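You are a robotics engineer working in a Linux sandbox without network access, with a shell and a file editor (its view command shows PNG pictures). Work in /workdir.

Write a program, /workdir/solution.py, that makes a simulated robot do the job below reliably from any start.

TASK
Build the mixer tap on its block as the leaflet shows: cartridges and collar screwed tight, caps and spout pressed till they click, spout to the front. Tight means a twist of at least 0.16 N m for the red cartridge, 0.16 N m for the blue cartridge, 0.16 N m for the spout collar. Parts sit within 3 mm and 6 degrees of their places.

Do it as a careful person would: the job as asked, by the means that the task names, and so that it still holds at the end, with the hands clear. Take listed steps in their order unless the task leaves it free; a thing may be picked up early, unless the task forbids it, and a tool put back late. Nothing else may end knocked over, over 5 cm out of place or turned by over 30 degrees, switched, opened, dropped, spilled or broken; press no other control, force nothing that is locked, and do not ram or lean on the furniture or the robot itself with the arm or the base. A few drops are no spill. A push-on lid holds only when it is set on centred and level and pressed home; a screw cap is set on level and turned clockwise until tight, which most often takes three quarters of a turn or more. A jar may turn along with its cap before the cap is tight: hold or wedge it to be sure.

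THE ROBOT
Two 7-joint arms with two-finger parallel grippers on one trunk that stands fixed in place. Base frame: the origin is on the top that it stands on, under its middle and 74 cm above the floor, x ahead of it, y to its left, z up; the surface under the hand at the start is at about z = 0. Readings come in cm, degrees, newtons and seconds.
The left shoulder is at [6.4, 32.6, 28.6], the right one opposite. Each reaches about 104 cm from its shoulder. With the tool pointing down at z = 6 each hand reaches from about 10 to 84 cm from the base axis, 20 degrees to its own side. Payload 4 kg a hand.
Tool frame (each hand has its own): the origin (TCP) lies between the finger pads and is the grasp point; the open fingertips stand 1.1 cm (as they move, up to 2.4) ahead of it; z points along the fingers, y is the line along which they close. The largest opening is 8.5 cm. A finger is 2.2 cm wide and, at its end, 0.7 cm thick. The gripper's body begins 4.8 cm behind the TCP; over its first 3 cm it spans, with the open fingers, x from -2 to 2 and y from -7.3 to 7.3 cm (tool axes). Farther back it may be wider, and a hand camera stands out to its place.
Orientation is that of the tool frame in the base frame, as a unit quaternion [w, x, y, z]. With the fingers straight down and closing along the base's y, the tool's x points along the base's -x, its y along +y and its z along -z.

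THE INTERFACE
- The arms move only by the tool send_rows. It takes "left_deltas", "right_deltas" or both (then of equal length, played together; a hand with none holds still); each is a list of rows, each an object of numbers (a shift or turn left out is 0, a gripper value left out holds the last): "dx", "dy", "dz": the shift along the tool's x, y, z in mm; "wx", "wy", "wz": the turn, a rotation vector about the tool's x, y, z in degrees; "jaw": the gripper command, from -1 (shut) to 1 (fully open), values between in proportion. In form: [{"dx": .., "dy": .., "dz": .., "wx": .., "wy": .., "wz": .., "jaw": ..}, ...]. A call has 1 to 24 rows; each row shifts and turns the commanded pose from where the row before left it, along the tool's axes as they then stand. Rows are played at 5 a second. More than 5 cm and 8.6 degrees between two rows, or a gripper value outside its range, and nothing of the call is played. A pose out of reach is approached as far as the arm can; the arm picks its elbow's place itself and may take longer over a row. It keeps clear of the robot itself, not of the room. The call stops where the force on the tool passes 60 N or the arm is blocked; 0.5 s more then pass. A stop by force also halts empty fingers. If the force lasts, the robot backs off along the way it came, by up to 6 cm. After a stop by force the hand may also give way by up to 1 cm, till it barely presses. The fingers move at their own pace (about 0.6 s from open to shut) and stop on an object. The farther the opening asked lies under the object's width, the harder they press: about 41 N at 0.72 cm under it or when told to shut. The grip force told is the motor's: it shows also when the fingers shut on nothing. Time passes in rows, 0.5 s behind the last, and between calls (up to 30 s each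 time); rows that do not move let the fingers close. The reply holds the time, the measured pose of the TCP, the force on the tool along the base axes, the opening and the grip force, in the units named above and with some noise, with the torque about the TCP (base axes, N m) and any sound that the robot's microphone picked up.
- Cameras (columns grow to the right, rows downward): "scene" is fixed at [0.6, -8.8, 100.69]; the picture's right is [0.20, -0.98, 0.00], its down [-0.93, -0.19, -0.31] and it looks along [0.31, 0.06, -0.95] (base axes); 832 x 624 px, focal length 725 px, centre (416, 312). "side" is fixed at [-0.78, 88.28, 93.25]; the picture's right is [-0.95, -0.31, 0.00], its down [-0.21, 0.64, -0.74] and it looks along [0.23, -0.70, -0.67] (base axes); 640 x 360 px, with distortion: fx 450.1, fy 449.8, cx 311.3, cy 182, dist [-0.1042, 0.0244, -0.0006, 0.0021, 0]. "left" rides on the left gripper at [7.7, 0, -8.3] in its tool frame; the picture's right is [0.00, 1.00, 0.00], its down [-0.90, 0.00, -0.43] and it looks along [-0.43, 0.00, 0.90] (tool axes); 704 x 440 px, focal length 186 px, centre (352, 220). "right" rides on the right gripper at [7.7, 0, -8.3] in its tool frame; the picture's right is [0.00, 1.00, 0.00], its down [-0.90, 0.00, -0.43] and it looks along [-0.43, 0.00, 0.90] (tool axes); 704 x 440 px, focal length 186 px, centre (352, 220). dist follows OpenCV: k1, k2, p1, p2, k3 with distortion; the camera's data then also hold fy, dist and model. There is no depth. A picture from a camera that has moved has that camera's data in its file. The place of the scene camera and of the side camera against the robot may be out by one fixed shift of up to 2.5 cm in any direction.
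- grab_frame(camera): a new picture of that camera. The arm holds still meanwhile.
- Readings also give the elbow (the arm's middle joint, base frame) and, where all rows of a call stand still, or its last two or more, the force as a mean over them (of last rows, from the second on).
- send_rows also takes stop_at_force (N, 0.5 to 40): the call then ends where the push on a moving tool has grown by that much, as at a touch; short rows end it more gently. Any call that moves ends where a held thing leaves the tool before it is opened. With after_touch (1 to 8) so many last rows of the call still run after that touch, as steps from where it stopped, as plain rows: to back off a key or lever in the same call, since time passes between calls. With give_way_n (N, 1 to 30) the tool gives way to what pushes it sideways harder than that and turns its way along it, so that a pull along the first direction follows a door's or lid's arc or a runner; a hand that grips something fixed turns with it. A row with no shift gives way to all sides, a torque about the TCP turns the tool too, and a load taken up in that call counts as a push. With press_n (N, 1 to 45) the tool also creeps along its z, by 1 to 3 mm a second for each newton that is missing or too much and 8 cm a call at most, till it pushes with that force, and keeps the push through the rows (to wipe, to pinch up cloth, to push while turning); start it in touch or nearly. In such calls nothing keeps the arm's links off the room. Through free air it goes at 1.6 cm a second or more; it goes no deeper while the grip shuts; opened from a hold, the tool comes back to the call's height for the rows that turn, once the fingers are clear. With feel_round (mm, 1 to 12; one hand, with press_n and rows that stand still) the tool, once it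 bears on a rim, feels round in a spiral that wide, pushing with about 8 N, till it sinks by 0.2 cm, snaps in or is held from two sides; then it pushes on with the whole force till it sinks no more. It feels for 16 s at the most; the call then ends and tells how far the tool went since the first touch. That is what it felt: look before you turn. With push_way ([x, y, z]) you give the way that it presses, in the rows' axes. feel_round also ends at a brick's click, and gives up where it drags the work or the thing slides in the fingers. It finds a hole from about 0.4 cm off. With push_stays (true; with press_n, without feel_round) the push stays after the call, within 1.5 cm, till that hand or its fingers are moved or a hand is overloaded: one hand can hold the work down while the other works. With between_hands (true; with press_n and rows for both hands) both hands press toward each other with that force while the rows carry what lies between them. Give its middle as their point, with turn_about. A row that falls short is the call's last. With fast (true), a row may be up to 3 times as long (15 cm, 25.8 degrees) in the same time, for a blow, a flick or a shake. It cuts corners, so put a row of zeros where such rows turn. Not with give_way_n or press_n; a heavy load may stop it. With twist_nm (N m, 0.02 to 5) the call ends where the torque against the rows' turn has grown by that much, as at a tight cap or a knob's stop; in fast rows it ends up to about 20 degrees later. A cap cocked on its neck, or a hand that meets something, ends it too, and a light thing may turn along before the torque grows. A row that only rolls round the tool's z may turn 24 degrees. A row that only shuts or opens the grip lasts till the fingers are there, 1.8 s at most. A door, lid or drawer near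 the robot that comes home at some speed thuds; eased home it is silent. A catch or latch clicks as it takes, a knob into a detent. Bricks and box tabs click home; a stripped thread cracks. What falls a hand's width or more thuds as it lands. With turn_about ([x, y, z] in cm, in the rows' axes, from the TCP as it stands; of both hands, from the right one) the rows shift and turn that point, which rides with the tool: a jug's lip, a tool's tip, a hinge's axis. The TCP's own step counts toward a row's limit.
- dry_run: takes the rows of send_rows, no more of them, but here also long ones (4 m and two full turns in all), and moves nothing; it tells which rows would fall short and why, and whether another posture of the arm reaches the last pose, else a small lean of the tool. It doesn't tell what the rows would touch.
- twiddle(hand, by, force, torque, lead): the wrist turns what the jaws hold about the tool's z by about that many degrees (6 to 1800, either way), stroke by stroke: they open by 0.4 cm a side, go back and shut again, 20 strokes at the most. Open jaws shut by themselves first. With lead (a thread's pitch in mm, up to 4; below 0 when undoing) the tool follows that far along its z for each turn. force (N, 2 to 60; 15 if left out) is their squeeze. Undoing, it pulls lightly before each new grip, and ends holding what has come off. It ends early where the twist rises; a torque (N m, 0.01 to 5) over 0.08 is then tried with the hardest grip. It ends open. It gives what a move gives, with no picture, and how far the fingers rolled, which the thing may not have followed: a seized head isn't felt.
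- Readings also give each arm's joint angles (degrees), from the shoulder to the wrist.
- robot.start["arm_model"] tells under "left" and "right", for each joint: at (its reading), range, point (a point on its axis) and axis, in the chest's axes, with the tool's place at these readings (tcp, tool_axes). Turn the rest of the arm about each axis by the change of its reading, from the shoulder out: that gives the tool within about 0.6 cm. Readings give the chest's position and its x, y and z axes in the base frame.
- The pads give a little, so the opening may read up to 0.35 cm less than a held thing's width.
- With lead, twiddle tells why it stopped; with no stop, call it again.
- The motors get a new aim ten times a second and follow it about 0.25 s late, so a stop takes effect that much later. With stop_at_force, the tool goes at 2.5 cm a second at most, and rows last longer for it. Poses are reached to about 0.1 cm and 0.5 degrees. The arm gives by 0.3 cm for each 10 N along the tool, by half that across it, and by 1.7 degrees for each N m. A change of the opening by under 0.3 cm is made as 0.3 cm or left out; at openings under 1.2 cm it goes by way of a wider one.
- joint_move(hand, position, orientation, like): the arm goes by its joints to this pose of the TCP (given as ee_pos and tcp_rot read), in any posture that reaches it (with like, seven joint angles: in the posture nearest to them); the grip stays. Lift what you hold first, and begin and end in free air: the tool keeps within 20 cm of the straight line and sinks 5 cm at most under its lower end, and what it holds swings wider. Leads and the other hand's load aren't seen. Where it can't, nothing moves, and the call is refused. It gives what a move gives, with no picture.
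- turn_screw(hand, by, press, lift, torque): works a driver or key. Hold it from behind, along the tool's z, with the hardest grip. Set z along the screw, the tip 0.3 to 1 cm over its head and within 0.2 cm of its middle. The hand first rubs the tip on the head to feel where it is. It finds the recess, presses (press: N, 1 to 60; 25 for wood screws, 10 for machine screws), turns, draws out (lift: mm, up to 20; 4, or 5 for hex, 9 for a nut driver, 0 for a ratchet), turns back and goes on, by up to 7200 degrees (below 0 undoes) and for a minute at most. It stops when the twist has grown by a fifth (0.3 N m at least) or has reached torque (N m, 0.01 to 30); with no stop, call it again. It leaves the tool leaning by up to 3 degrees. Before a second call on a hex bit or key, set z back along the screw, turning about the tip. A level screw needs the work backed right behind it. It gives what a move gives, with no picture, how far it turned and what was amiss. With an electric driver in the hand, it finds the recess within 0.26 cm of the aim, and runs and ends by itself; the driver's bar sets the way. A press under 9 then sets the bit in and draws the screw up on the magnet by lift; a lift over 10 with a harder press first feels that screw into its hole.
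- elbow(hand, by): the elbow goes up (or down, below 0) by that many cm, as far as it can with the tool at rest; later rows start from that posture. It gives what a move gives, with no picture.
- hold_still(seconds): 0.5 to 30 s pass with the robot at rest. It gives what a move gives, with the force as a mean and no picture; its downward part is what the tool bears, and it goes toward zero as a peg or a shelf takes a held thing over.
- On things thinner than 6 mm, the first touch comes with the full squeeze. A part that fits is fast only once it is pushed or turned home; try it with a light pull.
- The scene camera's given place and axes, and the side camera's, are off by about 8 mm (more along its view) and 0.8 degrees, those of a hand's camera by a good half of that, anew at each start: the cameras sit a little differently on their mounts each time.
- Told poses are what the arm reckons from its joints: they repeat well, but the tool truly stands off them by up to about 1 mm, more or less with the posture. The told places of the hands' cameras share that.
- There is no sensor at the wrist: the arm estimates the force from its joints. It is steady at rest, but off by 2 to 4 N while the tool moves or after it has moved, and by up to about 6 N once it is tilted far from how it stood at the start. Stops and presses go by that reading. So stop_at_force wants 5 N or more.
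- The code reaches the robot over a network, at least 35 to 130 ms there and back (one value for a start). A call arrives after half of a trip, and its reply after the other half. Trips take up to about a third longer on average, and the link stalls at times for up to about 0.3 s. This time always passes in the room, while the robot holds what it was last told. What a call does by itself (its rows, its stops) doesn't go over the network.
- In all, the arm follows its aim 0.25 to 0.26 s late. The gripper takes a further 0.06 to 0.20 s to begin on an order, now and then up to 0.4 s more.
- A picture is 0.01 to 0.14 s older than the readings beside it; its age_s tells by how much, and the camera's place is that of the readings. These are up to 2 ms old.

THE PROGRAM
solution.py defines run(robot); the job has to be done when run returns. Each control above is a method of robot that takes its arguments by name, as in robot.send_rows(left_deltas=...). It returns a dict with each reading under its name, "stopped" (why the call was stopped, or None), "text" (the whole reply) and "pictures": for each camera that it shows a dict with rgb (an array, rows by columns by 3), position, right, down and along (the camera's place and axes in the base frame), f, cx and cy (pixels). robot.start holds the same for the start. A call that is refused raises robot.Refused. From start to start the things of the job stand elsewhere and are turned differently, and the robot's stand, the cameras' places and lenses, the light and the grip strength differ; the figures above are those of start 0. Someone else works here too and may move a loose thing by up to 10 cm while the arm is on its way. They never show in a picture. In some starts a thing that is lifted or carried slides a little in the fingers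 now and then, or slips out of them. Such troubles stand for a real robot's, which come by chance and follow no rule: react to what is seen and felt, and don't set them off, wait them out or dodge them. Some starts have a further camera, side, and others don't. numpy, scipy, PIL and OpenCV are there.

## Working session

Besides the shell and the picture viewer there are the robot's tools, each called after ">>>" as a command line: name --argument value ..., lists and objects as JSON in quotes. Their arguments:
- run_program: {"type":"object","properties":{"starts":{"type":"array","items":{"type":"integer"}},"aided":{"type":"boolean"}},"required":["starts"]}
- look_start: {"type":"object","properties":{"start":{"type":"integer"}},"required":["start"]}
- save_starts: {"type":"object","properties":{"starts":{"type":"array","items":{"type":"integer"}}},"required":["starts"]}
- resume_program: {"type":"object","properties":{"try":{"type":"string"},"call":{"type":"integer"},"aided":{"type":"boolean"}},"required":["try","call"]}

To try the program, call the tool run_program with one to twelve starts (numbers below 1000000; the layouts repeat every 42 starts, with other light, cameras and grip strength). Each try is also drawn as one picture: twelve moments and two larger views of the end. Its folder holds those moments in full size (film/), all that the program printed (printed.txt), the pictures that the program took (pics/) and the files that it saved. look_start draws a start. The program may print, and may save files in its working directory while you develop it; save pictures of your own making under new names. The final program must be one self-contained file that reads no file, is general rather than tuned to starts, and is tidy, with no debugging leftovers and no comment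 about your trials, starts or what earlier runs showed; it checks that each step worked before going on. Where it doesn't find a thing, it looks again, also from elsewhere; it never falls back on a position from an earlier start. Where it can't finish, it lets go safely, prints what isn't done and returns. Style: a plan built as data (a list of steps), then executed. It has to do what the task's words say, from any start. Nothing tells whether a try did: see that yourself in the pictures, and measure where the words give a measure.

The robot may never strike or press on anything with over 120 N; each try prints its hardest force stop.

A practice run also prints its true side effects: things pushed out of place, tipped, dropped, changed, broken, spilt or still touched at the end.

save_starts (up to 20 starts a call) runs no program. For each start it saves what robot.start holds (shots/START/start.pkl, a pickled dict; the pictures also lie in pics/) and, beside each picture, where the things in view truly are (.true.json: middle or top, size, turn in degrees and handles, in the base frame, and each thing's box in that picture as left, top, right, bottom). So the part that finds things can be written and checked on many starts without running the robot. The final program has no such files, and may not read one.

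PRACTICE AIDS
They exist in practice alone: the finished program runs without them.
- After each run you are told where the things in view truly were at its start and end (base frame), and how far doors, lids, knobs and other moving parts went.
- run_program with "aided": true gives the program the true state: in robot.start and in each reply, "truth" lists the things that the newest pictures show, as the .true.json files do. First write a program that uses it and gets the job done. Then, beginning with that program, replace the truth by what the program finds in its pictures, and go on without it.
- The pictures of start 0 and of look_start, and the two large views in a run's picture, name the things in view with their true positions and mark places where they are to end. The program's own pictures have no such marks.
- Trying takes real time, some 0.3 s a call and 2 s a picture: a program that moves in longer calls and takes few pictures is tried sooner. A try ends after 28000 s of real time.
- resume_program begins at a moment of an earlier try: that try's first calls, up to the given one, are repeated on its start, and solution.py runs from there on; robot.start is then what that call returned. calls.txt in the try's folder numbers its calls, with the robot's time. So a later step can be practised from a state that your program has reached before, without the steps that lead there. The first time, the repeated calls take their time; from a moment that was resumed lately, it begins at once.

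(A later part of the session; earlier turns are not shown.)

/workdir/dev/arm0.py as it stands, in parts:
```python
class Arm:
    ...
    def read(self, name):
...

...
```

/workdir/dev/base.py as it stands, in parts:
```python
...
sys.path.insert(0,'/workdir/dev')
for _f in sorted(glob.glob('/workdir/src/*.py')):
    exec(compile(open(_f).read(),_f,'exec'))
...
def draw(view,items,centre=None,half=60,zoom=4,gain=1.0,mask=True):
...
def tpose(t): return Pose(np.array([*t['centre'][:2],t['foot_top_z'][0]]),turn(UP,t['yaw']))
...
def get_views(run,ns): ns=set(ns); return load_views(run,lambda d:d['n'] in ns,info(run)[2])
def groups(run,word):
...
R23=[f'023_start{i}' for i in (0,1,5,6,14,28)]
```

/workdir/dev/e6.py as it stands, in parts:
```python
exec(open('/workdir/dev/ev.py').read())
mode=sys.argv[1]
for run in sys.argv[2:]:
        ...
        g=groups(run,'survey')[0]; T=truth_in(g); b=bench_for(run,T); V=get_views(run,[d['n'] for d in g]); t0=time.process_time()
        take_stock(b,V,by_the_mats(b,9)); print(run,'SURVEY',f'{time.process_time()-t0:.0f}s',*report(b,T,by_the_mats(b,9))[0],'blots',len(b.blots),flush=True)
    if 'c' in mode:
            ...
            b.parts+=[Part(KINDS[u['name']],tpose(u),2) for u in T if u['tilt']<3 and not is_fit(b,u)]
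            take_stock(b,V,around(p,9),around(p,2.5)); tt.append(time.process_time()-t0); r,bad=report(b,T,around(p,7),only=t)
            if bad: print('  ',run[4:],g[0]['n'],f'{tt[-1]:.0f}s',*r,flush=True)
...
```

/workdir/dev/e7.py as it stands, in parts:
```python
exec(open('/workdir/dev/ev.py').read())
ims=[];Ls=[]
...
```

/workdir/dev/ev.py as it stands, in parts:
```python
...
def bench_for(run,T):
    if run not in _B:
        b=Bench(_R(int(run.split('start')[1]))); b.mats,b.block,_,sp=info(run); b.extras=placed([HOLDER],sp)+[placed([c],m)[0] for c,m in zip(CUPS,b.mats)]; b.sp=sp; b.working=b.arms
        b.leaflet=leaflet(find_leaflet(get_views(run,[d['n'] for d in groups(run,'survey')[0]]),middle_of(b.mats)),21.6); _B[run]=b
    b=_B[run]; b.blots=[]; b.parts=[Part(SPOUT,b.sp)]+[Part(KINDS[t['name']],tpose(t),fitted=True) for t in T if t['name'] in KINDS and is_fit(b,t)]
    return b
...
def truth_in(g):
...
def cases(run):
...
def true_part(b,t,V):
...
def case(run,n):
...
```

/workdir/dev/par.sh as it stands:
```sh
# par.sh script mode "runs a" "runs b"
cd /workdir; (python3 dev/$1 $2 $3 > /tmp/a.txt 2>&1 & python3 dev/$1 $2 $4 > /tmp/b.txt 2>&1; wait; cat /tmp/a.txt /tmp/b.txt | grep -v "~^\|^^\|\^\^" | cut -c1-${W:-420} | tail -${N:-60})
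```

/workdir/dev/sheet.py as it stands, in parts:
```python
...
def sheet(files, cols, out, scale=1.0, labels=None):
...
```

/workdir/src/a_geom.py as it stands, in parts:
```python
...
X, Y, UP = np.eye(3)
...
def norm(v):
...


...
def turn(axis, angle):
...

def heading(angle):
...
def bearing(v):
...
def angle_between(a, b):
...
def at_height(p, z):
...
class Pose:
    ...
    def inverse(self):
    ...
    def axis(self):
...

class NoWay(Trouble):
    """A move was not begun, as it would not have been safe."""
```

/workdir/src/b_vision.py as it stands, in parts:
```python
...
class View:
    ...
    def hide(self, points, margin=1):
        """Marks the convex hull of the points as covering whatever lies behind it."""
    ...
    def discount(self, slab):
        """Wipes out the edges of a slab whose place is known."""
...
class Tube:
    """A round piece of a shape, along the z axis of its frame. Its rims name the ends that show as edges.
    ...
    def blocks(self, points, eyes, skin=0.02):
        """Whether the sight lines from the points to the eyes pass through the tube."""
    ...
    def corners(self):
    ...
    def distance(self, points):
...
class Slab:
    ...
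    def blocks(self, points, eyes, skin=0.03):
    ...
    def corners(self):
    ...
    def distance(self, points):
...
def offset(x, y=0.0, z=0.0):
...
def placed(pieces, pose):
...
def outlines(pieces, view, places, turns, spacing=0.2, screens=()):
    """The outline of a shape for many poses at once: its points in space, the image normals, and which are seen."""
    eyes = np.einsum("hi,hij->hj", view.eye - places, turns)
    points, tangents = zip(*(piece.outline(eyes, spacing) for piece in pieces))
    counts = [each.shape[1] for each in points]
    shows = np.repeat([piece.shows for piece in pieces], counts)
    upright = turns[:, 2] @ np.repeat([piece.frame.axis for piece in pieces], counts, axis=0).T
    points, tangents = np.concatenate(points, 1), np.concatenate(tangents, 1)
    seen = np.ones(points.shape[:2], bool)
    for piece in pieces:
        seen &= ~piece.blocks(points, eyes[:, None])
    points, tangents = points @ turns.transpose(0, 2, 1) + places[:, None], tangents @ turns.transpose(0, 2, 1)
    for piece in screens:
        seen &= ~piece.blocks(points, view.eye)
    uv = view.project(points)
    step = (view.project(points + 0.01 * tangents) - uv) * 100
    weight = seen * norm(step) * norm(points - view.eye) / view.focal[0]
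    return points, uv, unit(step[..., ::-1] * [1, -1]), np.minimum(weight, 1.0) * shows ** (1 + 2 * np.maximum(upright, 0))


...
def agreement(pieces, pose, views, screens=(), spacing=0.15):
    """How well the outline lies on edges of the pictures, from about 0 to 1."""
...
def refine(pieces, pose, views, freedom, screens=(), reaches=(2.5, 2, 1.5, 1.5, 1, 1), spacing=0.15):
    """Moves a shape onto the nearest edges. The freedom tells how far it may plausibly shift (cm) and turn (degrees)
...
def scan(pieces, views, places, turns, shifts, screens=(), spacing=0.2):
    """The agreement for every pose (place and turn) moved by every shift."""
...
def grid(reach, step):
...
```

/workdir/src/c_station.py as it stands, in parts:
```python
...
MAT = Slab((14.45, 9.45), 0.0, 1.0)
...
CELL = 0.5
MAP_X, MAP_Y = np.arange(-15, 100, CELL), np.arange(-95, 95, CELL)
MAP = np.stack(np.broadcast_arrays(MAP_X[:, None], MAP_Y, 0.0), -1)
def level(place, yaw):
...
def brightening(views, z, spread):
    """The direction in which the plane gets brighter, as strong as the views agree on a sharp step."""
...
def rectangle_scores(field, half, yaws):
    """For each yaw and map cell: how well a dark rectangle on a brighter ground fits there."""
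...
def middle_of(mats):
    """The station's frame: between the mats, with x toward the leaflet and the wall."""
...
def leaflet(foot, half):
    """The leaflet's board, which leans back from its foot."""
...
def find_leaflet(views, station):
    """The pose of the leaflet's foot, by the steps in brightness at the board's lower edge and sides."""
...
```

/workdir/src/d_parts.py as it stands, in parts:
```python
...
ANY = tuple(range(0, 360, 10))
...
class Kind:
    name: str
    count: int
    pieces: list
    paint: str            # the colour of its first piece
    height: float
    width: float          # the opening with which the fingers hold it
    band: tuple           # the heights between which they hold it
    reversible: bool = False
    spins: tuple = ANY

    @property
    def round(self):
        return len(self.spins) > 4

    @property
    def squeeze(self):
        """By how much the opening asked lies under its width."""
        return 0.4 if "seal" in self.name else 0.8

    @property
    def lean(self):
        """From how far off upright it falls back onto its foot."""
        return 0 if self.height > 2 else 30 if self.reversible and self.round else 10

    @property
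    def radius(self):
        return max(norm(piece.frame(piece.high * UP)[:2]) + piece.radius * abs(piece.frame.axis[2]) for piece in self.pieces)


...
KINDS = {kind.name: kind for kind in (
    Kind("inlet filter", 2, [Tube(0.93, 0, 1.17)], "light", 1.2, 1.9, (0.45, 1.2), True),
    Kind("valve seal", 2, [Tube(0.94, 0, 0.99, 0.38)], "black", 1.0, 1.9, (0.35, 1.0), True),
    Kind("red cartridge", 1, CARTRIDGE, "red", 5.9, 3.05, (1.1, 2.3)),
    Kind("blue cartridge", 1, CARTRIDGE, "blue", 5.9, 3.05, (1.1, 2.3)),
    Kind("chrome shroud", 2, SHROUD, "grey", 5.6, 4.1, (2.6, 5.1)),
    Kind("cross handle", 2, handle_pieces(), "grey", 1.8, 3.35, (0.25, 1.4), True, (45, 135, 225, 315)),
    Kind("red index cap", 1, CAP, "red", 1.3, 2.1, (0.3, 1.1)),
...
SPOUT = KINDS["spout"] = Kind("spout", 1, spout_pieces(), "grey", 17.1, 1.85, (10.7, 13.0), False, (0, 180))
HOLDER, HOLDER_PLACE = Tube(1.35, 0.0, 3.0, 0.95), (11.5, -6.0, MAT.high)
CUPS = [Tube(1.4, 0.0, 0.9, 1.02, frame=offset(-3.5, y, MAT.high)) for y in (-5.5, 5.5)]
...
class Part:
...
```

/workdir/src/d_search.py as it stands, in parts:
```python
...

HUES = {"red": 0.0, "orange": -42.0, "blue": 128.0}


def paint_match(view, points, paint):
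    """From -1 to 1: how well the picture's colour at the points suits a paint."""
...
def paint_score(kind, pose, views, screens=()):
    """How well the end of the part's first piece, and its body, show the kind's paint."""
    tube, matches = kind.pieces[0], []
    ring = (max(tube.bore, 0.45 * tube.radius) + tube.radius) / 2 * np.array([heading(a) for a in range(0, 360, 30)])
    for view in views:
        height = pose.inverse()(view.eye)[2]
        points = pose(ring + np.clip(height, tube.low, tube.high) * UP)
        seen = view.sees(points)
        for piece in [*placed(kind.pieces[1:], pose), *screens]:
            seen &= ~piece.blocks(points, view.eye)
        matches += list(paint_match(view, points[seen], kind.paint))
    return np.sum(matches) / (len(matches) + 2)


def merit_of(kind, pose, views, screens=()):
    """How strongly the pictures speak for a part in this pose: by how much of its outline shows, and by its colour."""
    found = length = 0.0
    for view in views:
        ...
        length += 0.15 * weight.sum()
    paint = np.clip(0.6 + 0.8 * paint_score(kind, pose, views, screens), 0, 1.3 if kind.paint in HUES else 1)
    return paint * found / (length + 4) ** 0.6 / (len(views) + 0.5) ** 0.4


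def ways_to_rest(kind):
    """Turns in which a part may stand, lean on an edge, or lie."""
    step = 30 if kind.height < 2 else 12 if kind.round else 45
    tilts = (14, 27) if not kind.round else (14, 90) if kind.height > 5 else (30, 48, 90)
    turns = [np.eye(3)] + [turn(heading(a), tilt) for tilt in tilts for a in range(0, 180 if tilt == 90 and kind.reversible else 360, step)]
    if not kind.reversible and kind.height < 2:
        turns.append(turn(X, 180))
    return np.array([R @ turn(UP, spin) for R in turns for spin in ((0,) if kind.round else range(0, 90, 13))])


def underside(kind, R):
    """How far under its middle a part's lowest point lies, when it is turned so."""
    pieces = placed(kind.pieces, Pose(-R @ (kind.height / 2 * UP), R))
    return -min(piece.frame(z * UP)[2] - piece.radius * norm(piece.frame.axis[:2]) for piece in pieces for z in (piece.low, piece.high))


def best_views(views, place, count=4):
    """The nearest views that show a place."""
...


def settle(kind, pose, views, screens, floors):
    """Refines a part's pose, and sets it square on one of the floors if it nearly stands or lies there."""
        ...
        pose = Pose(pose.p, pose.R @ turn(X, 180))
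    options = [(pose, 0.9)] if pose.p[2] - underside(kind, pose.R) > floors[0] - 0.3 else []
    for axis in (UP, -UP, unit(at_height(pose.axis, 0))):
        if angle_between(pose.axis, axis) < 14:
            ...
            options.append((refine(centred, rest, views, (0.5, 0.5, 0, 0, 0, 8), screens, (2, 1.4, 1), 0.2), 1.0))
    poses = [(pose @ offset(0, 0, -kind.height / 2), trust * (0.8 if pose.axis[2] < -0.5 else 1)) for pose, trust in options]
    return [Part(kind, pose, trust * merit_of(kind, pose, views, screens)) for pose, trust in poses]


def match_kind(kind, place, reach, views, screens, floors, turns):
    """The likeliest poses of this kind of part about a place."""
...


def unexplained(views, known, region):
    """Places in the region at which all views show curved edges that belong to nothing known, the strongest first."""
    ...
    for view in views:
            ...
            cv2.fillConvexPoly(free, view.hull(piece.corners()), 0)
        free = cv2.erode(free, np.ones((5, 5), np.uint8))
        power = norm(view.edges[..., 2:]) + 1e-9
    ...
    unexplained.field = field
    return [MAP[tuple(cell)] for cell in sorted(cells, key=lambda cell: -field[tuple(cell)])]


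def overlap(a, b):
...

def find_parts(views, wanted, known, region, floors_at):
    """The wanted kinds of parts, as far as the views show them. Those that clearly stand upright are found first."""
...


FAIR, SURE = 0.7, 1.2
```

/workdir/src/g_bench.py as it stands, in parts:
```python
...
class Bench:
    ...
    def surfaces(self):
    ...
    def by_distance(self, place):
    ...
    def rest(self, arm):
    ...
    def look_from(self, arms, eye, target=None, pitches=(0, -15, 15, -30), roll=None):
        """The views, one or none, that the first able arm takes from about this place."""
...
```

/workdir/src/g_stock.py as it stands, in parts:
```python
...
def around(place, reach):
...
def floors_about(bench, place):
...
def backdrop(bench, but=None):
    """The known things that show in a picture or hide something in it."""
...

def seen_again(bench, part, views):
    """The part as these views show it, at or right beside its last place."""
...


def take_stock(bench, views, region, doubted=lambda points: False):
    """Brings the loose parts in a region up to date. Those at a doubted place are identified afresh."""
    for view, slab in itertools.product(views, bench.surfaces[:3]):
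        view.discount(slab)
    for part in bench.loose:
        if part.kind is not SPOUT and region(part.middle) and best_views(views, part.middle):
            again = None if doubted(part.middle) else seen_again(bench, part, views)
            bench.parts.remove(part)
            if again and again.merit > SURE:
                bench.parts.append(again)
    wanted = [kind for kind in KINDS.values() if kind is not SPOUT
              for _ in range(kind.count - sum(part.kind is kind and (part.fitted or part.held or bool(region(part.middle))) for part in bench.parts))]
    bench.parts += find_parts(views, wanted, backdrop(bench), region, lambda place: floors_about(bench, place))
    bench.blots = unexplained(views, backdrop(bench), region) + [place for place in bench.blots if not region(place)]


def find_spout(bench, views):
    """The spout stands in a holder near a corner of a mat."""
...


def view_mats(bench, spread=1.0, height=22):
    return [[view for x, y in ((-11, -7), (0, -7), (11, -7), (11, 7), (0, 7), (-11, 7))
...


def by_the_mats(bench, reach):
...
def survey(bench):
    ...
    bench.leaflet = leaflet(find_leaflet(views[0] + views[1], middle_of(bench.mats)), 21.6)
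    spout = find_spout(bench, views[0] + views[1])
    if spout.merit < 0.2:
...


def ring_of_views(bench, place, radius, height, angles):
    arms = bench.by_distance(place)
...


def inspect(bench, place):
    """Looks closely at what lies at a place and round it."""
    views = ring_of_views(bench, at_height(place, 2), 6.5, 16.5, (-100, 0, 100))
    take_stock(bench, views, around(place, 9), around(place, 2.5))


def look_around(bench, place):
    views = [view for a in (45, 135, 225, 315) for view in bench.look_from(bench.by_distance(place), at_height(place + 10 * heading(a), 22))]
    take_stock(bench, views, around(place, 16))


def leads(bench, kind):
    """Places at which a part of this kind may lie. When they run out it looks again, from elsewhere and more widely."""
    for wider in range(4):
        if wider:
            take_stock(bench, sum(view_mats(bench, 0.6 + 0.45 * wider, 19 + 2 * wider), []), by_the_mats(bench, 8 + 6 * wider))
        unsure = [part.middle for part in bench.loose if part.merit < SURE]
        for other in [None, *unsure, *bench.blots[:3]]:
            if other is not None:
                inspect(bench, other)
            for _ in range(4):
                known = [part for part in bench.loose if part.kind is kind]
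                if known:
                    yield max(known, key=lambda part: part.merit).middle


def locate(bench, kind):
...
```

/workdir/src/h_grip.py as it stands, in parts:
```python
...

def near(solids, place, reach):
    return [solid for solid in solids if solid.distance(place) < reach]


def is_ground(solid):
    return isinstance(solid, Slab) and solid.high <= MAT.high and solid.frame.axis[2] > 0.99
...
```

```bash
cd /workdir && cat > dev/sub.py <<'E'
def sub(f,a,b):
    f='/workdir/src/'+f+'.py' if '/' not in f else f
    s=open(f).read(); assert s.count(a)==1,(f,s.count(a),a[:80]); open(f,'w').write(s.replace(a,b))
def redef(f,name,text):
    """replaces a top-level def/class (or a method, if text is indented)"""
    import re
    f='/workdir/src/'+f+'.py'; s=open(f).read(); ind=re.match(r' *',text).group() if text else ''
    m=re.search(rf'^{ind}(def|class) {name}\b.*?\n(?=\n*(?:{"|".join(" "*k+chr(92)+"S" for k in range(0,len(ind)+1,4))}|\Z))',s,re.S|re.M); assert m,name
    s=s[:m.start()]+(text.rstrip('\n')+'\n' if text else '')+(s[m.end():] if text else s[m.end():].lstrip('\n')); open(f,'w').write(s)
E
python3 - <<'E'
exec(open('/workdir/dev/sub.py').read())
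redef('d_search','ways_to_rest','''def ways_to_rest(kind):
    """Turns in which a part may stand, lean on an edge, lie, or stand on its head."""
    step = 30 if kind.height < 2 else 12 if kind.round else 45
    tilts = (14, 27) if not kind.round else (14, 90) if kind.height > 5 else (32, 48, 90)
    turns = [np.eye(3)] + [turn(heading(a), tilt) for tilt in tilts for a in range(0, 180 if tilt == 90 and kind.reversible else 360, step)]
    turns += [] if kind.reversible else [turn(X, 180)]
    return np.array([R @ turn(UP, spin) for R in turns for spin in ((0,) if kind.round else range(0, 90, 13))])
''')
sub('d_search',"piece.radius * norm(piece.frame.axis[:2]) for piece in pieces for z in (piece.low, piece.high))","min(piece.radius, kind.width / 2) * norm(piece.frame.axis[:2])\n                for piece in pieces for z in (piece.low, piece.high))")
sub('d_search',"return np.sum(matches) / (len(matches) + 2)",'return (np.sum(matches) + (kind.paint == "grey")) / (len(matches) + 2)')
sub('d_search',"return paint * found /","return paint / kind.contrast * found /")
redef('d_search','match_kind','''def match_kind(kind, middles, turns, reach, views, screens, floors):
    """The likeliest poses of this kind of part, near these places of its middle and turns."""
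    places = np.array([at_height(middle, floors[0] + underside(kind, R)) - kind.height / 2 * R[:, 2] for middle, R in zip(middles, turns)])
    shifts, nudges = np.vstack([grid(reach, 0.15) + (z - floors[0]) * UP for z in {*floors, np.mean(floors)}]), grid(0.6, 0.1)
    scores = scan(kind.pieces, views, places, turns, shifts, screens, 0.25)
    found = []
    for k in np.argsort(-scores.max(1))[:1 + len(turns) // 15]:
        if scores[k].max() > max(0.1, 0.7 * scores.max()):
            place = places[k] + shifts[scores[k].argmax()]
            place += nudges[scan(kind.pieces, views, place[None], turns[k][None], nudges, screens, 0.25)[0].argmax()]
            found += settle(kind, Pose(place, turns[k]), views, screens, floors)
    return found


def match_blot(kind, blot, upright, views, screens, floors):
    """The likeliest poses of this kind of part at a blot. A long part that lies makes its blots at its ends."""
    if np.mean([(paint_match(view, blot + 1.7 * UP + grid(2.0, 0.3), kind.paint) > 0.3).sum() > 4 for view in views]) < 0.4:
        return []
    guesses = [(blot + along * R[:, 2], R) for R in ways_to_rest(kind) if R[2, 2] > 0.99 or not upright
               for along in ((-2.2, 2.2) if kind.height * norm(R[:2, 2]) > 5 else (0,))]
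    return match_kind(kind, *map(np.array, zip(*guesses)), 0.8 + 0.8 * kind.radius, views, screens, floors)
''')
redef('d_search','find_parts','''def find_parts(views, wanted, missing, known, region, floors_at):
    """The wanted kinds of parts, as far as the views show them. Those that clearly stand upright are found first.
    A fair match is enough for the kinds that are not known to lie elsewhere."""
    chosen, found, tried = [], [], []
    for upright, kinds, least in ((True, wanted, SURE), (False, missing, SURE), (False, missing, FAIR)):
        def lacks(kind):
            return kinds.count(kind) > sum(part.kind is kind for part in chosen)

        solids = known + [piece for part in chosen for piece in part.pieces]
        sought = [kind for kind in dict.fromkeys(kinds) if lacks(kind)]
        for blot in unexplained(views, solids, region)[:6 + 3 * len(sought)] if sought else ():
            close = best_views(views, blot + 2 * UP)
            if close and not any(norm(blot - other) < 1 for other in tried):
                tried += [] if upright else [blot]
                for kind in sought:
                    found += match_blot(kind, blot, upright, close, near(solids, blot, 12), floors_at(blot))
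        for part in sorted(found, key=lambda part: -part.merit):
            if part.merit > least and lacks(part.kind) and not any(overlap(part, other) for other in chosen):
                chosen.append(part)
    find_parts.found = found
    return chosen
''')
sub('d_search','\n\nFAIR, SURE = 0.7, 1.2\n','')
sub('d_search','"blue": 128.0}\n','"blue": 128.0}\nFAIR, SURE = 0.7, 1.2       # merits of a match\n')
sub('d_parts',"    spins: tuple = ANY\n","    spins: tuple = ANY\n    contrast: float = 1.0\n")
sub('d_parts',"(0.45, 1.2), True)","(0.45, 1.2), True, contrast=0.85)")
sub('d_parts',"(2.6, 5.1))","(2.6, 5.1), contrast=0.75)")
sub('d_parts',"(45, 135, 225, 315))","(45, 135, 225, 315), 0.72)")
redef('g_stock','take_stock','''def take_stock(bench, views, region, doubted=lambda points: False):
    """Brings the loose parts in a region up to date. Those at a doubted place are identified afresh."""
    def lacking(parts):
        return [kind for kind in KINDS.values() if kind is not SPOUT for _ in range(kind.count - sum(part.kind is kind for part in parts))]

    prepare(bench, views)
    for part in bench.loose:
        if part.kind is not SPOUT and region(part.middle) and best_views(views, part.middle):
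            again = None if doubted(part.middle) else seen_again(bench, part, views)
            bench.parts.remove(part)
            if again and again.merit > SURE:
                bench.parts.append(again)
    wanted = lacking([part for part in bench.parts if part.fitted or part.held or region(part.middle)])
    missing = lacking([part for part in bench.parts if part.fitted or part.held or part.merit > SURE])
    bench.parts += find_parts(views, wanted, missing, backdrop(bench), region, lambda place: floors_about(bench, place))
    bench.blots = unexplained(views, backdrop(bench), region) + [place for place in bench.blots if not region(place)]
''')
sub('g_stock','def seen_again(','''def prepare(bench, views):
    """Keeps the spout and the edges of the mats and the block from being taken for parts."""
    for view in views:
        for slab in bench.surfaces[:3]:
            view.discount(slab)
        for piece in (piece for part in bench.parts if part.kind is SPOUT and not part.held for piece in part.pieces):
            view.hide(piece.corners(), 3)
    return views


def seen_again(''')
E
time sh dev/par.sh e6.py sc "023_start0 023_start1 023_start5" "023_start6 023_start14 023_start28"
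```

```text
023_start0 SURVEY 8s inlfil1.1 valsea1.3 chrshr1.4 crohan1.4 inlfil1.6 valsea1.5 chrshr1.7 crohan1.2 sposea2.4 spobus1.5 redcar2.4 redcap2.0 blucar2.2 blucap1.7 spocol1.5 blots 11
   start0 187 1s >valsea1.5 crohan1.4 EXTRA(crohan 1.5 t0 [ 43. -29.])
023_start0 close 17 mean 0.7s inlfil1.4 inlfil1.5 inlfil1.4 valsea1.6 redcar2.1 blucar1.9 chrshr1.5 chrshr1.5 chrshr1.7 crohan1.4 crohan1.5 redcap2.0 blucap1.6 blucap1.9 sposea2.4 spobus1.5
023_start1 SURVEY 9s inlfil1.3 valsea1.3 chrshr1.4 crohan1.3 inlfil1.1 valsea1.5 chrshr1.9 crohan*1.3 OFF(e0.38 t0/13) sposea*1.7 spobus*1.2 OFF(e0.26 t82/90) redcar2.5 redcap2.1 blucar2.1 blucap1.8 spocol1.5 blots 2
023_start1 close 13 mean 1.9s inlfil1.4 inlfil1.3 valsea1.2 valsea1.6 redcar2.2 blucar2.4 chrshr1.5 chrshr1.6 crohan1.4 crohan*1.2 crohan1.4 redcap2.0 spobus*1.2
023_start5 SURVEY 21s inlfil1.6 valsea1.4 MISS(chrshr t90) crohan1.4 inlfil1.1 valsea1.3 chrshr*1.4 crohan1.3 sposea*1.5 spobus1.5 redcar*1.1 redcap2.0 blucar2.2 blucap1.8 spocol1.4 EXTRA(chrshr 1.3 t94 [ 48. -46.]) blots 9
   start5 124 5s >inlfil1.6 sposea*1.3 OFF(e0.50 t0/32) redcar*1.8
   start5 408 5s >chrshr*1.1 OFF(e0.31 t90/90)
   start5 668 0s >sposea*1.4 OFF(e0.16 t14/31)
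023_start5 close 22 mean 1.8s inlfil1.5 inlfil1.3 valsea1.3 valsea1.4 redcar*1.3 redcar2.0 blucar2.1 chrshr*1.1 chrshr1.8 chrshr1.7 chrshr1.8 crohan1.5 crohan1.5 redcap1.9 blucap1.9 blucap1.8 sposea*2.0 spobus1.9 spocol1.9
023_start6 SURVEY 33s inlfil*0.7 OFF(e0.68 t83/90) valsea1.1 chrshr1.2 crohan1.4 inlfil1.1 valsea*0.9 OFF(e0.36 t85/90) chrshr1.8 crohan0.8 sposea2.0 spobus1.5 redcar2.3 redcap1.7 OFF(e0.29 t6/0) MISS(blucar t90) blucap1.6 spocol0.9 OFF(e0.15 t7/0) blots 7
023_start6 close 16 mean 2.2s inlfil1.3 inlfil*0.9 inlfil1.4 valsea1.0 valsea*0.9 valsea1.0 redcar2.1 blucar*1.0 blucar1.5 chrshr1.2 chrshr1.2 chrshr1.2 crohan1.4 crohan1.1 redcap1.4 redcap1.4
023_start14 SURVEY 24s inlfil*0.9 OFF(e0.18 t83/90) valsea1.4 chrshr1.6 crohan1.5 inlfil1.4 MISS(valsea t90) chrshr1.1 crohan1.5 sposea2.5 spobus*0.8 OFF(e0.76 t87/90) redcar2.4 redcap2.0 MISS(blucar t90) blucap1.7 spocol1.6 blots 9
023_start14 close 16 mean 1.3s inlfil1.4 inlfil*1.0 inlfil1.5 valsea1.5 valsea*0.9 valsea1.3 redcar2.4 blucar*1.4 blucar2.0 chrshr1.4 chrshr1.5 chrshr1.5 crohan1.6 crohan1.4 redcap1.9 spobus*1.1
023_start28 SURVEY 21s inlfil1.3 valsea*0.8 OFF(e0.14 t49/43) chrshr1.4 crohan1.4 MISS(inlfil t53) valsea*1.2 chrshr*1.0 crohan1.5 sposea*1.9 spobus1.9 redcar2.2 redcap1.9 blucar2.1 blucap1.7 spocol1.7 blots 8
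   start28 92 5s >inlfil*0.8 OFF(e0.16 t46/53) blucap1.7
   start28 419 2s >chrshr*1.1 OFF(e0.19 t3/180)
   start28 453 2s >chrshr*1.1 OFF(e0.19 t2/180)
   start28 468 1s >chrshr*1.2 OFF(e0.14 t2/180)
023_start28 close 14 mean 2.3s inlfil1.2 inlfil1.4 valsea*1.2 valsea1.4 valsea*1.1 valsea1.5 redcar2.1 blucar2.0 chrshr1.4 chrshr*0.9
real	2m51.855s
user	4m46.935s
sys	0m2.805s
```

```bash
cd /workdir && python3 - <<'E'
exec(open('/workdir/dev/sub.py').read())
redef('g_stock','find_spout','''def find_spout(mats, views):
    """The spout, which stands in a holder near a corner of a mat."""
    pieces, options, shifts = SPOUT.pieces + [HOLDER], [], grid(0.3, 0.1)
    for mat in mats:
        foot = mat(HOLDER_PLACE)
        close = sorted(views, key=lambda view: norm(view.eye - foot))[:6]
        turns = np.array([mat.R @ turn(UP, spin) for spin in range(0, 360, 4)])
        scores = scan(pieces, close, np.tile(foot, (len(turns), 1)), turns, shifts, spacing=0.3)
        k, cell = np.unravel_index(scores.argmax(), scores.shape)
        for start, reach in itertools.product((foot, foot + shifts[cell]), (2.5, 5)):
            pose = refine(pieces, Pose(start, turns[k]), close, (0.1, 0.1, 0, 0.5, 0.5, 3), reaches=(reach, 0.7 * reach, 2, 1.5, 1.2), spacing=0.25)
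            options.append(Part(SPOUT, pose, agreement(pieces, pose, close)))
    return max(options, key=lambda part: part.merit)
''')
sub('g_stock','find_spout(bench, views[0] + views[1])','find_spout(bench.mats, views[0] + views[1])')
sub('dev/ev.py',"b.extras=placed([HOLDER],sp)","sp=find_spout(b.mats[1:],get_views(run,[d['n'] for d in groups(run,'survey')[0]])); b.spm=sp.merit; sp=sp.pose; b.extras=placed([HOLDER],sp)")
E
cat > dev/e9.py <<'E'
exec(open('/workdir/dev/ev.py').read())
ims=[];Ls=[]
for run in sys.argv[1:]:
    g=groups(run,'survey')[0]; T=truth_in(g); b=bench_for(run,T); V=prepare(b,get_views(run,[d['n'] for d in g]))
    print(run,'spout',round(b.spm,2),b.mats[1].inverse()(b.sp.p),b.sp.axis*57)
    for t in T:
        if t['tilt']>3:
            q,sc=true_part(b,t,V); W=best_views(V,q.middle); print('  ',t['name'],t['tilt'],'scan',round(sc,2),'merit',round(q.merit,2),'paint',round(paint_score(q.kind,q.pose,W),2),'tilt',round(q.tilt),'err',(q.middle-t['centre']).round(2))
        else: q=Part(KINDS[t['name']],tpose(t))
        b.parts.append(q)
    P=unexplained(V,backdrop(b),by_the_mats(b,9)); f=unexplained.field; val=lambda q: f[int((q[0]-MAP_X[0])/CELL),int((q[1]-MAP_Y[0])/CELL)]
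    for q in P:
        v=(best_views(V,q+2*UP) or V)[0]; ims.append(draw(v,[([Tube(.3,0,.1)],offset(*q+1.6*UP))],q+1.6*UP,40,1.5,1.5,True)); Ls.append(f"{run[9:]} {val(q):.2f}")
print(len(ims)); sheet(ims[:60],10,'dev/out/a.jpg',1,Ls[:60])
E
python3 dev/e9.py 023_start{0,5,6,14,28}
```

```text
023_start0 spout 0.35 [11.48 -6.07  1.  ] [-0.67 -0.71 56.99]
023_start5 spout 0.37 [11.42 -6.12  1.  ] [-0.15 -0.34 57.  ]
   chrome shroud 90 scan 0.31 merit 1.26 paint 0.5 tilt 90 err [ 0.1  -0.01  0.05]
   chrome shroud 90 scan 0.31 merit 1.4 paint 0.5 tilt 90 err [-0.1   0.05 -0.05]
   spout seal 32 scan 0.44 merit 1.51 paint 0.91 tilt 35 err [-0.04  0.07 -0.02]
   red cartridge 90 scan 0.32 merit 1.19 paint 0.49 tilt 90 err [-0.07  0.01  0.01]
023_start6 spout 0.32 [11.48 -6.07  1.  ] [-0.17 -0.21 57.  ]
   inlet filter 90 scan 0.25 merit 0.93 paint 0.95 tilt 83 err [ 0.11 -0.02 -0.17]
   valve seal 90 scan 0.33 merit 0.87 paint 0.92 tilt 85 err [-0.07  0.05  0.15]
   blue cartridge 90 scan 0.3 merit 0.86 paint 0.22 tilt 88 err [-0.11  0.09  0.13]
023_start14 spout 0.29 [11.44 -5.98  1.  ] [-0.11  0.37 57.  ]
   inlet filter 90 scan 0.29 merit 0.92 paint 0.83 tilt 83 err [ 0.02  0.01 -0.2 ]
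   valve seal 90 scan 0.29 merit 0.64 paint 0.91 tilt 90 err [ 0.09 -0.1   0.04]
   spout bush 90 scan 0.37 merit 1.1 paint 0.9 tilt 81 err [-0.01  0.1  -0.07]
   blue cartridge 90 scan 0.18 merit 0.73 paint 0.28 tilt 86 err [ 0.26 -0.09  0.  ]
023_start28 spout 0.35 [11.48 -5.98  1.  ] [ 0.02 -0.13 57.  ]
   valve seal 43 scan 0.41 merit 0.95 paint 0.47 tilt 49 err [-0.04  0.03  0.14]
   inlet filter 53 scan 0.15 merit 0.56 paint 0.96 tilt 46 err [-0.08  0.18  0.03]
   valve seal 37 scan 0.51 merit 1.24 paint 0.95 tilt 38 err [-0.09 -0.03  0.03]
   chrome shroud 90 scan 0.22 merit 1.01 paint 0.5 tilt 90 err [-0.02  0.13  0.05]
   spout seal 37 scan 0.54 merit 1.93 paint 0.94 tilt 38 err [ 0.02 -0.1   0.04]
43
```

View /workdir/dev/out/a.jpg

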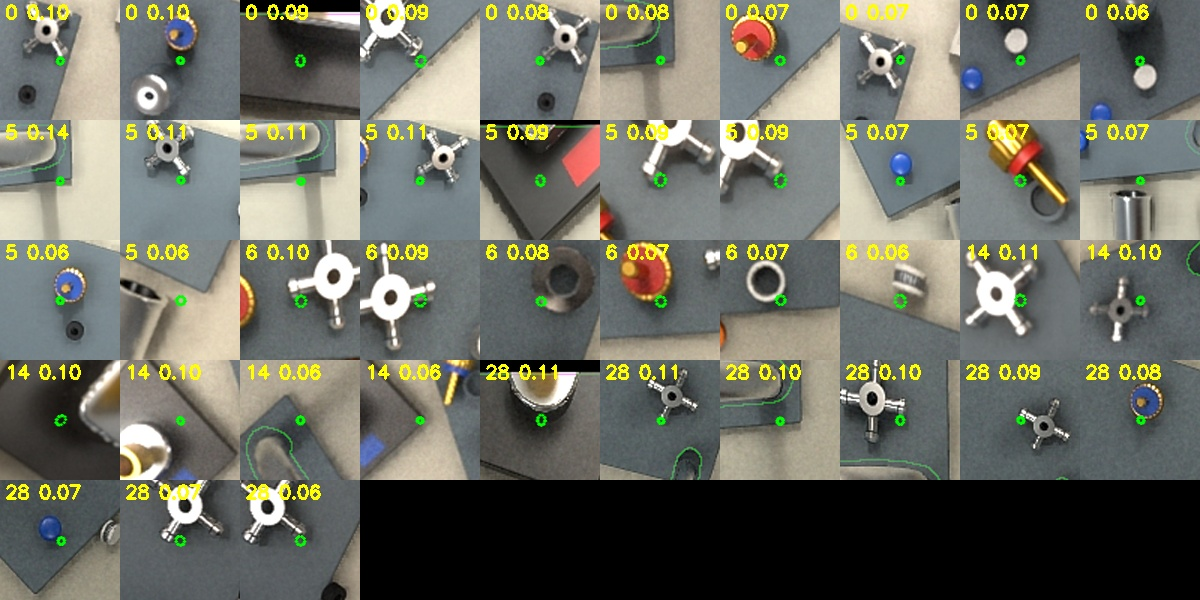

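```bash
cd /workdir && python3 - <<'E'
exec(open('/workdir/dev/sub.py').read())
sub('d_search','np.clip(height, tube.low, tube.high) * UP','np.clip(height, tube.low + 0.12, tube.high - 0.12) * UP')
sub('d_search','free = cv2.erode(free, np.ones((5, 5), np.uint8))','free = cv2.erode(free, np.ones((7, 7), np.uint8))')
sub('d_search','''    return [MAP[tuple(cell)] for cell in sorted(cells, key=lambda cell: -field[tuple(cell)])]
''','''    blots = [MAP[tuple(cell)] for cell in sorted(cells, key=lambda cell: -field[tuple(cell)])]
    return [blot for blot in blots if not near(known, blot + 1.7 * UP, 0.5)]
''')
sub('d_search','''    options = [(pose, 0.9)] if pose.p[2] - underside(kind, pose.R) > floors[0] - 0.3 else []
''','''    leans = pose.p[2] - underside(kind, pose.R) > floors[0] - 0.3 and angle_between(pose.axis, UP) > 9
    options = [(pose, 0.95 if len(floors) > 1 else 0.8)] if leans else []
''')
sub('d_search','trust * (0.8 if pose.axis[2] < -0.5 else 1)','trust * (0.85 if pose.axis[2] < -0.5 else 1)')
sub('b_vision','shows ** (1 + 2 * np.maximum(upright, 0))','shows ** (3 ** upright)')
redef('h_grip','near','')
sub('d_search','def best_views(','''def near(solids, place, reach):
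    return [solid for solid in solids if solid.distance(place) < reach]


def best_views(''')
sub('g_stock','''    bench.parts += find_parts(views, wanted, missing, backdrop(bench), region, lambda place: floors_about(bench, place))
''','''    found = find_parts(views, wanted, missing, backdrop(bench), region, lambda place: floors_about(bench, place))
    bench.parts = [part for part in bench.parts if part not in bench.loose or part.kind is SPOUT or not any(overlap(part, new) for new in found)] + found
''')
redef('g_stock','view_mats','''def view_mats(bench, wider):
    spread, height = 1 + 0.45 * wider, (22, 19, 24)[wider]
    return [[view for x, y in ((-11, -7), (0, -7), (11, -7), (11, 7), (0, 7), (-11, 7))
             for view in bench.look_from(bench.by_distance(mat.p), mat([spread * x, spread * y, height]))] for mat in bench.mats]
''')
redef('g_stock','survey','''def seek_mat(near, views):
    """The mat's exact pose near a guess."""
    yaws = bearing(near.R[:, 0]) + np.arange(-24, 25, 2)
    scores = rectangle_scores(brightening(views, MAT.high, 0.7), MAT.half, yaws) * around(near.p, 12)(MAP)
    k, *cell = np.unravel_index(scores.argmax(), scores.shape)
    return refine([MAT], level(MAP[tuple(cell)], yaws[k]), views, (1, 1, 0, 0, 0, 2), reaches=(8, 5, 3, 2, 1.5), spacing=0.3)


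def survey(bench, wider=0):
    """Finds the mats exactly, then the spout, and then the other parts."""
    left, right = view_mats(bench, wider)
    if min(len(left), len(right)) < 2:
        raise NoWay("the mats can't be viewed")
    bench.mats = [seek_mat(mat, views) for mat, views in zip(bench.mats, (left, right))]
    bench.leaflet = leaflet(find_leaflet(left + right, middle_of(bench.mats)), 21.6)
    bench.extras = [replace(HOLDER, frame=bench.mats[1] @ offset(*HOLDER_PLACE)), *(placed([cup], mat)[0] for cup, mat in zip(CUPS, bench.mats))]
    bench.parts = [find_spout(bench.mats[1], right)] + [part for part in bench.parts if part.kind is not SPOUT]
    take_stock(bench, left + right, by_the_mats(bench, 9 + 9 * wider))
''')
redef('g_stock','find_spout','''def find_spout(mat, views):
    """The spout, which stands in a holder near a corner of its mat."""
    pieces, foot, shifts = SPOUT.pieces + [HOLDER], mat(HOLDER_PLACE), grid(0.3, 0.1)
    turns = np.array([mat.R @ turn(UP, spin) for spin in range(0, 360, 4)])
    scores = scan(pieces, views, np.tile(foot, (len(turns), 1)), turns, shifts, spacing=0.3)
    k, cell = np.unravel_index(scores.argmax(), scores.shape)
    poses = [refine(pieces, Pose(start, turns[k]), views, (0.1, 0.1, 0, 0.5, 0.5, 3), reaches=(reach, 0.7 * reach, 2, 1.5, 1.2), spacing=0.25)
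             for start, reach in itertools.product((foot, foot + shifts[cell]), (2.5, 5))]
    return max((Part(SPOUT, pose, 5 * agreement(pieces, pose, views)) for pose in poses), key=lambda part: part.merit)
''')
redef('g_stock','ring_of_views','''def ring_of_views(bench, place, radius, height, bearings):
    """Views of a place from these sides of it, or from beside them where the spout is in the way."""
    tall = [piece for part in bench.parts if part.kind is SPOUT and norm((part.pose.p - place)[:2]) > 1 for piece in part.pieces]
    patch, views = place + grid(2.5, 1.25), []
    for side in bearings:
        eyes = [at_height(place + radius * heading(side + aside), height) for aside in (0, 25, -25, 50, -50)]
        eye = min(eyes, key=lambda eye: sum(piece.blocks(patch, eye + rise * UP).any() for piece in tall for rise in (0, 7)))
        views += bench.look_from(bench.by_distance(place), eye, place)
    return views


def near_sides(bench, place):
    """Three bearings from which the nearer arm views a place with ease."""
    return bearing(place - bench.by_distance(place)[0].shoulder) + np.array([-100, 0, 100])
''')
redef('g_stock','inspect','''def inspect(bench, place):
    """Looks closely at what lies at a place and round it."""
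    views = ring_of_views(bench, at_height(place, 2), 6.5, 16.5, near_sides(bench, place))
    take_stock(bench, views, around(place, 9), around(place, 2.5))
    return views


def pin_down(bench, part, views):
    """Tries every way in which the part may rest. One that does not stand is also viewed from both of its ends."""
    def likeliest(views):
        turns, screens = ways_to_rest(part.kind), near(backdrop(bench, but=part), part.middle, 12)
        found = match_kind(part.kind, [part.middle] * len(turns), turns, 1.0, best_views(views, part.middle), screens, floors_about(bench, part.middle))
        return max(found + [seen_again(bench, part, views)], key=lambda each: each.merit).pose

    part.pose = likeliest(views)
    if part.tilt > 3:
        ends = ring_of_views(bench, part.middle, 5 + part.kind.height, 15, bearing(part.pose.axis) + np.array([0, 180]))
        part.pose = likeliest(views + prepare(bench, ends))
    return part
''')
sub('d_search','def best_views(views, place, count=4):','def best_views(views, place, count=5):')
redef('g_stock','leads','''def leads(bench, kind):
    """Places at which a part of this kind may lie. When they run out it looks again, from elsewhere and more widely."""
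    for wider in range(3):
        if wider:
            survey(bench, wider)
        visited = []
        while len(visited) < 8:
            likely = sorted((part for part in bench.loose if part.kind is kind or part.merit < SURE and part.kind is not SPOUT), key=lambda part: -part.merit)
            places = [part.middle for part in likely if part.kind is kind] + bench.blots[:4] + [part.middle for part in likely[::-1]] + bench.blots
            places = [place for place in places if not any(around(place, 2)(other) for other in visited)]
            if not places:
                break
            visited.append(places[0])
            yield places[0]
''')
redef('g_stock','locate','''def locate_spout(bench):
    for wider in range(3):
        if wider:
            survey(bench, wider - 1)
        stem = bench.mats[1](HOLDER_PLACE) + 9 * UP
        views = ring_of_views(bench, stem, 9, 26, near_sides(bench, stem))
        spout = find_spout(bench.mats[1], views) if views else None
        if spout and spout.merit > FAIR:
            bench.parts = [spout] + [part for part in bench.parts if part.kind is not SPOUT]
            return spout
    raise Lost("the spout is not to be seen in its holder")


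def locate(bench, kind):
    """A loose part of this kind, seen closely just now."""
    if kind is SPOUT:
        return locate_spout(bench)
    for place in leads(bench, kind):
        def lying_there():
            return [part for part in bench.loose if part.kind is kind and around(place, 4)(part.middle)]

        expected = lying_there()
        views = inspect(bench, place)
        found = [part for part in lying_there() if part not in expected]
        if found:
            return pin_down(bench, max(found, key=lambda part: part.merit), views)
        if expected:
            look_around(bench, place)
    raise Lost(f"no {kind.name} is to be seen")
''')
sub('a_geom','''class NoWay(Trouble):''','''class Lost(Trouble):
    """Trying again would not help."""


class NoWay(Trouble):''')
E
sed -i 's/find_spout(b.mats\[1:\],get_views(run,\[d\[.n.\] for d in groups(run,.survey.)\[0\]\]))/find_spout(b.mats[1],get_views(run,[d["n"] for d in groups(run,"survey")[0][-6:]]))/' dev/ev.py
python3 - <<'E'
exec(open('/workdir/dev/sub.py').read())
sub('/workdir/dev/e6.py',"take_stock(b,V,around(p,9),around(p,2.5));","take_stock(b,V,around(p,9),around(p,2.5)); [pin_down(b,q,V) for q in b.loose if q.kind.name==t['name'] and around(p,4)(q.middle)];")
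sub('/workdir/dev/e6.py',"mode=sys.argv[1]","mode=sys.argv[1]; ring_of_views=lambda *a:[]")
E
time sh dev/par.sh e6.py sc "023_start0 023_start1 023_start5" "023_start6 023_start14 023_start28"
```

```text
023_start0 SURVEY 8s inlfil1.1 valsea1.3 chrshr1.4 crohan1.4 inlfil1.5 valsea1.5 chrshr1.6 crohan1.2 sposea2.4 spobus1.5 MISS(redcar t0) redcap2.0 MISS(blucar t0) blucap1.7 spocol1.5 blots 6
   start0 218 1s >MISS(redcar t0)
   start0 275 2s chrshr1.1 >MISS(blucar t0)
023_start0 close 17 mean 0.9s inlfil1.4 inlfil1.5 inlfil1.4 valsea1.6 valsea1.5 chrshr1.5 chrshr1.5 chrshr1.5 crohan1.4 crohan1.5 redcap2.0 blucap1.6 blucap1.9 sposea2.4 spobus1.5
023_start1 SURVEY 7s inlfil1.3 valsea1.4 chrshr1.4 crohan1.3 inlfil1.2 valsea1.5 chrshr1.8 crohan*1.3 OFF(e0.38 t0/13) sposea*1.8 spobus*1.3 OFF(e0.26 t82/90) MISS(redcar t0) redcap2.1 MISS(blucar t0) blucap1.8 spocol1.5 blots 1
   start1 184 2s chrshr1.4 sposea*1.8 >MISS(redcar t0)
   start1 237 1s >MISS(blucar t0)
023_start1 close 13 mean 2.2s inlfil1.4 inlfil1.3 valsea1.2 valsea1.6 chrshr1.4 chrshr1.6 crohan1.4 crohan*1.3 crohan1.4 redcap2.0 spobus*1.2
023_start5 SURVEY 16s inlfil1.7 valsea1.4 chrshr*1.3 crohan1.4 inlfil1.0 valsea1.3 chrshr*1.4 crohan1.3 sposea*1.6 spobus1.5 redcar*1.4 redcap2.0 MISS(blucar t0) blucap1.8 spocol1.4 blots 3
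   start5 124 5s >inlfil1.6 sposea*1.3 OFF(e0.50 t0/32) redcar*1.9
   start5 294 1s >MISS(blucar t0)
023_start5 close 22 mean 1.7s inlfil1.5 inlfil1.3 valsea1.3 valsea1.4 redcar*1.4 redcar2.0 chrshr*1.1 chrshr1.2 chrshr*1.1 chrshr1.3 chrshr1.2 crohan1.5 crohan1.5 redcap1.9 blucap1.9 blucap1.8 sposea*1.5 sposea*2.0 spobus1.9 spocol1.9
023_start6 SURVEY 28s inlfil*0.8 OFF(e0.68 t83/90) valsea1.0 OFF(e0.24 t12/0) chrshr1.1 crohan1.3 inlfil1.1 valsea*0.9 OFF(e0.36 t85/90) chrshr1.7 crohan0.8 sposea2.0 spobus1.5 MISS(redcar t0) redcap1.7 blucar*0.8 blucap1.6 spocol0.9 blots 0
   start6 224 1s chrshr1.2 crohan2.0 >MISS(redcar t0)
023_start6 close 16 mean 2.4s inlfil1.3 inlfil*0.9 inlfil1.4 valsea1.0 valsea*0.9 valsea1.0 blucar*1.5 blucar1.5 chrshr1.2 chrshr1.2 chrshr1.2 crohan1.4 crohan1.1 redcap1.4 redcap1.4
023_start14 SURVEY 17s inlfil*0.9 OFF(e0.19 t83/90) valsea1.4 chrshr1.5 crohan1.4 inlfil1.3 valsea*0.8 OFF(e0.29 t84/90) chrshr1.1 crohan1.4 sposea2.5 spobus*1.2 OFF(e0.09 t81/90) MISS(redcar t0) redcap2.0 blucar*0.7 OFF(e0.26 t85/90) blucap1.7 spocol1.6 blots 3
   start14 221 2s chrshr1.1 sposea2.5 >MISS(redcar t0)
023_start14 close 16 mean 1.6s inlfil1.4 inlfil*1.0 inlfil1.5 valsea1.5 valsea*0.9 valsea1.3 blucar*1.6 blucar2.0 chrshr1.4 chrshr1.1 chrshr1.4 crohan1.6 crohan1.4 redcap1.9 spobus*1.1
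023_start28 SURVEY 15s inlfil1.3 valsea*1.0 OFF(e0.14 t49/43) chrshr1.3 crohan1.4 MISS(inlfil t53) valsea*1.3 chrshr*1.1 crohan1.4 sposea*2.0 spobus1.9 MISS(redcar t0) redcap1.8 MISS(blucar t0) blucap1.7 spocol1.7 blots 3
   start28 92 4s >inlfil*0.8 OFF(e0.15 t46/53) blucap1.7
   start28 248 1s >MISS(redcar t0)
   start28 302 2s >MISS(blucar t0)
023_start28 close 14 mean 2.2s inlfil1.2 inlfil1.4 valsea*1.2 valsea1.4 valsea*1.2 valsea1.5 chrshr1.4 chrshr*0.9 chrshr*1.0 chrshr*1.1 chrshr*1.4
real	2m43.497s
user	4m43.003s
sys	0m2.633s
```

```bash
cd /workdir && python3 - <<'E'
exec(open('/workdir/dev/sub.py').read())
sub('g_stock','''    wanted = lacking([part''','''    for kind, cup in zip((KINDS["red cartridge"], KINDS["blue cartridge"]), bench.extras[1:]):
        if kind in lacking(bench.parts):
            bench.parts += [part for part in [seen_again(bench, Part(kind, cup.frame), views)] if part.merit > SURE]
    wanted = lacking([part''')
E
cat > dev/e10.py <<'E'
exec(open('/workdir/dev/ev.py').read())
ims=[];Ls=[]
for run in R23:
  for g,p,t in cases(run):
    if 'shroud' in t['name'] and t['tilt'] in (0,180):
        b,V,p,t,T=case(run,g[0]['n']); k=KINDS[t['name']]; o=[]
        for pose in (tpose(t),tpose(t)@Pose(5.55*UP,turn(X,180))):
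            q=seen_again(b,Part(k,pose),V); o+=[round(q.merit,2),round(paint_score(k,q.pose,V),2),round(agreement(k.pieces,q.pose,V),2),'|']
        print(run,g[0]['n'],t['tilt'],t['centre'][2],*o); ims.append(draw(V[1],[],np.array(t['centre']),62,1.2,1.3,False)); Ls.append(f"{run[9:]} {g[0]['n']}")
sheet(ims,8,'dev/out/a.jpg',1,Ls)
E
python3 dev/e10.py
```

```text
023_start0 329 0 3.8 1.48 0.97 0.41 | 0.74 0.5 0.2 |
023_start0 363 0 3.8 1.54 0.97 0.43 | 0.71 0.5 0.2 |
023_start0 386 0 2.8 1.57 0.97 0.44 | 0.85 0.5 0.29 |
023_start1 291 0 3.8 1.39 0.97 0.38 | 0.76 0.5 0.26 |
023_start1 328 0 3.8 1.59 0.97 0.44 | 0.88 0.5 0.24 |
023_start5 373 0 2.8 1.26 0.97 0.35 | 0.86 0.5 0.29 |
023_start5 430 0 2.8 1.26 0.97 0.35 | 0.86 0.5 0.29 |
023_start5 463 0 2.8 1.24 0.97 0.34 | 0.49 0.5 0.17 |
023_start6 355 0 3.8 0.91 0.97 0.23 | 0.48 0.5 0.12 |
023_start6 379 0 2.8 1.18 0.97 0.33 | 0.54 0.5 0.15 |
023_start6 414 0 3.8 1.24 0.97 0.34 | 0.66 0.5 0.18 |
023_start14 356 0 3.8 1.42 0.97 0.39 | 0.65 0.5 0.18 |
023_start14 378 0 2.8 1.13 0.97 0.31 | 0.5 0.5 0.17 |
023_start14 412 0 3.8 1.41 0.97 0.39 | 0.69 0.5 0.24 |
023_start28 362 0 3.8 1.38 0.97 0.38 | 0.7 0.5 0.19 |
023_start28 419 180 2.8 1.04 0.95 0.29 | 1.32 0.5 0.36 |
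023_start28 453 180 2.8 0.97 0.94 0.27 | 1.1 0.5 0.31 |
023_start28 468 180 2.8 1.18 0.94 0.33 | 1.37 0.5 0.38 |
```

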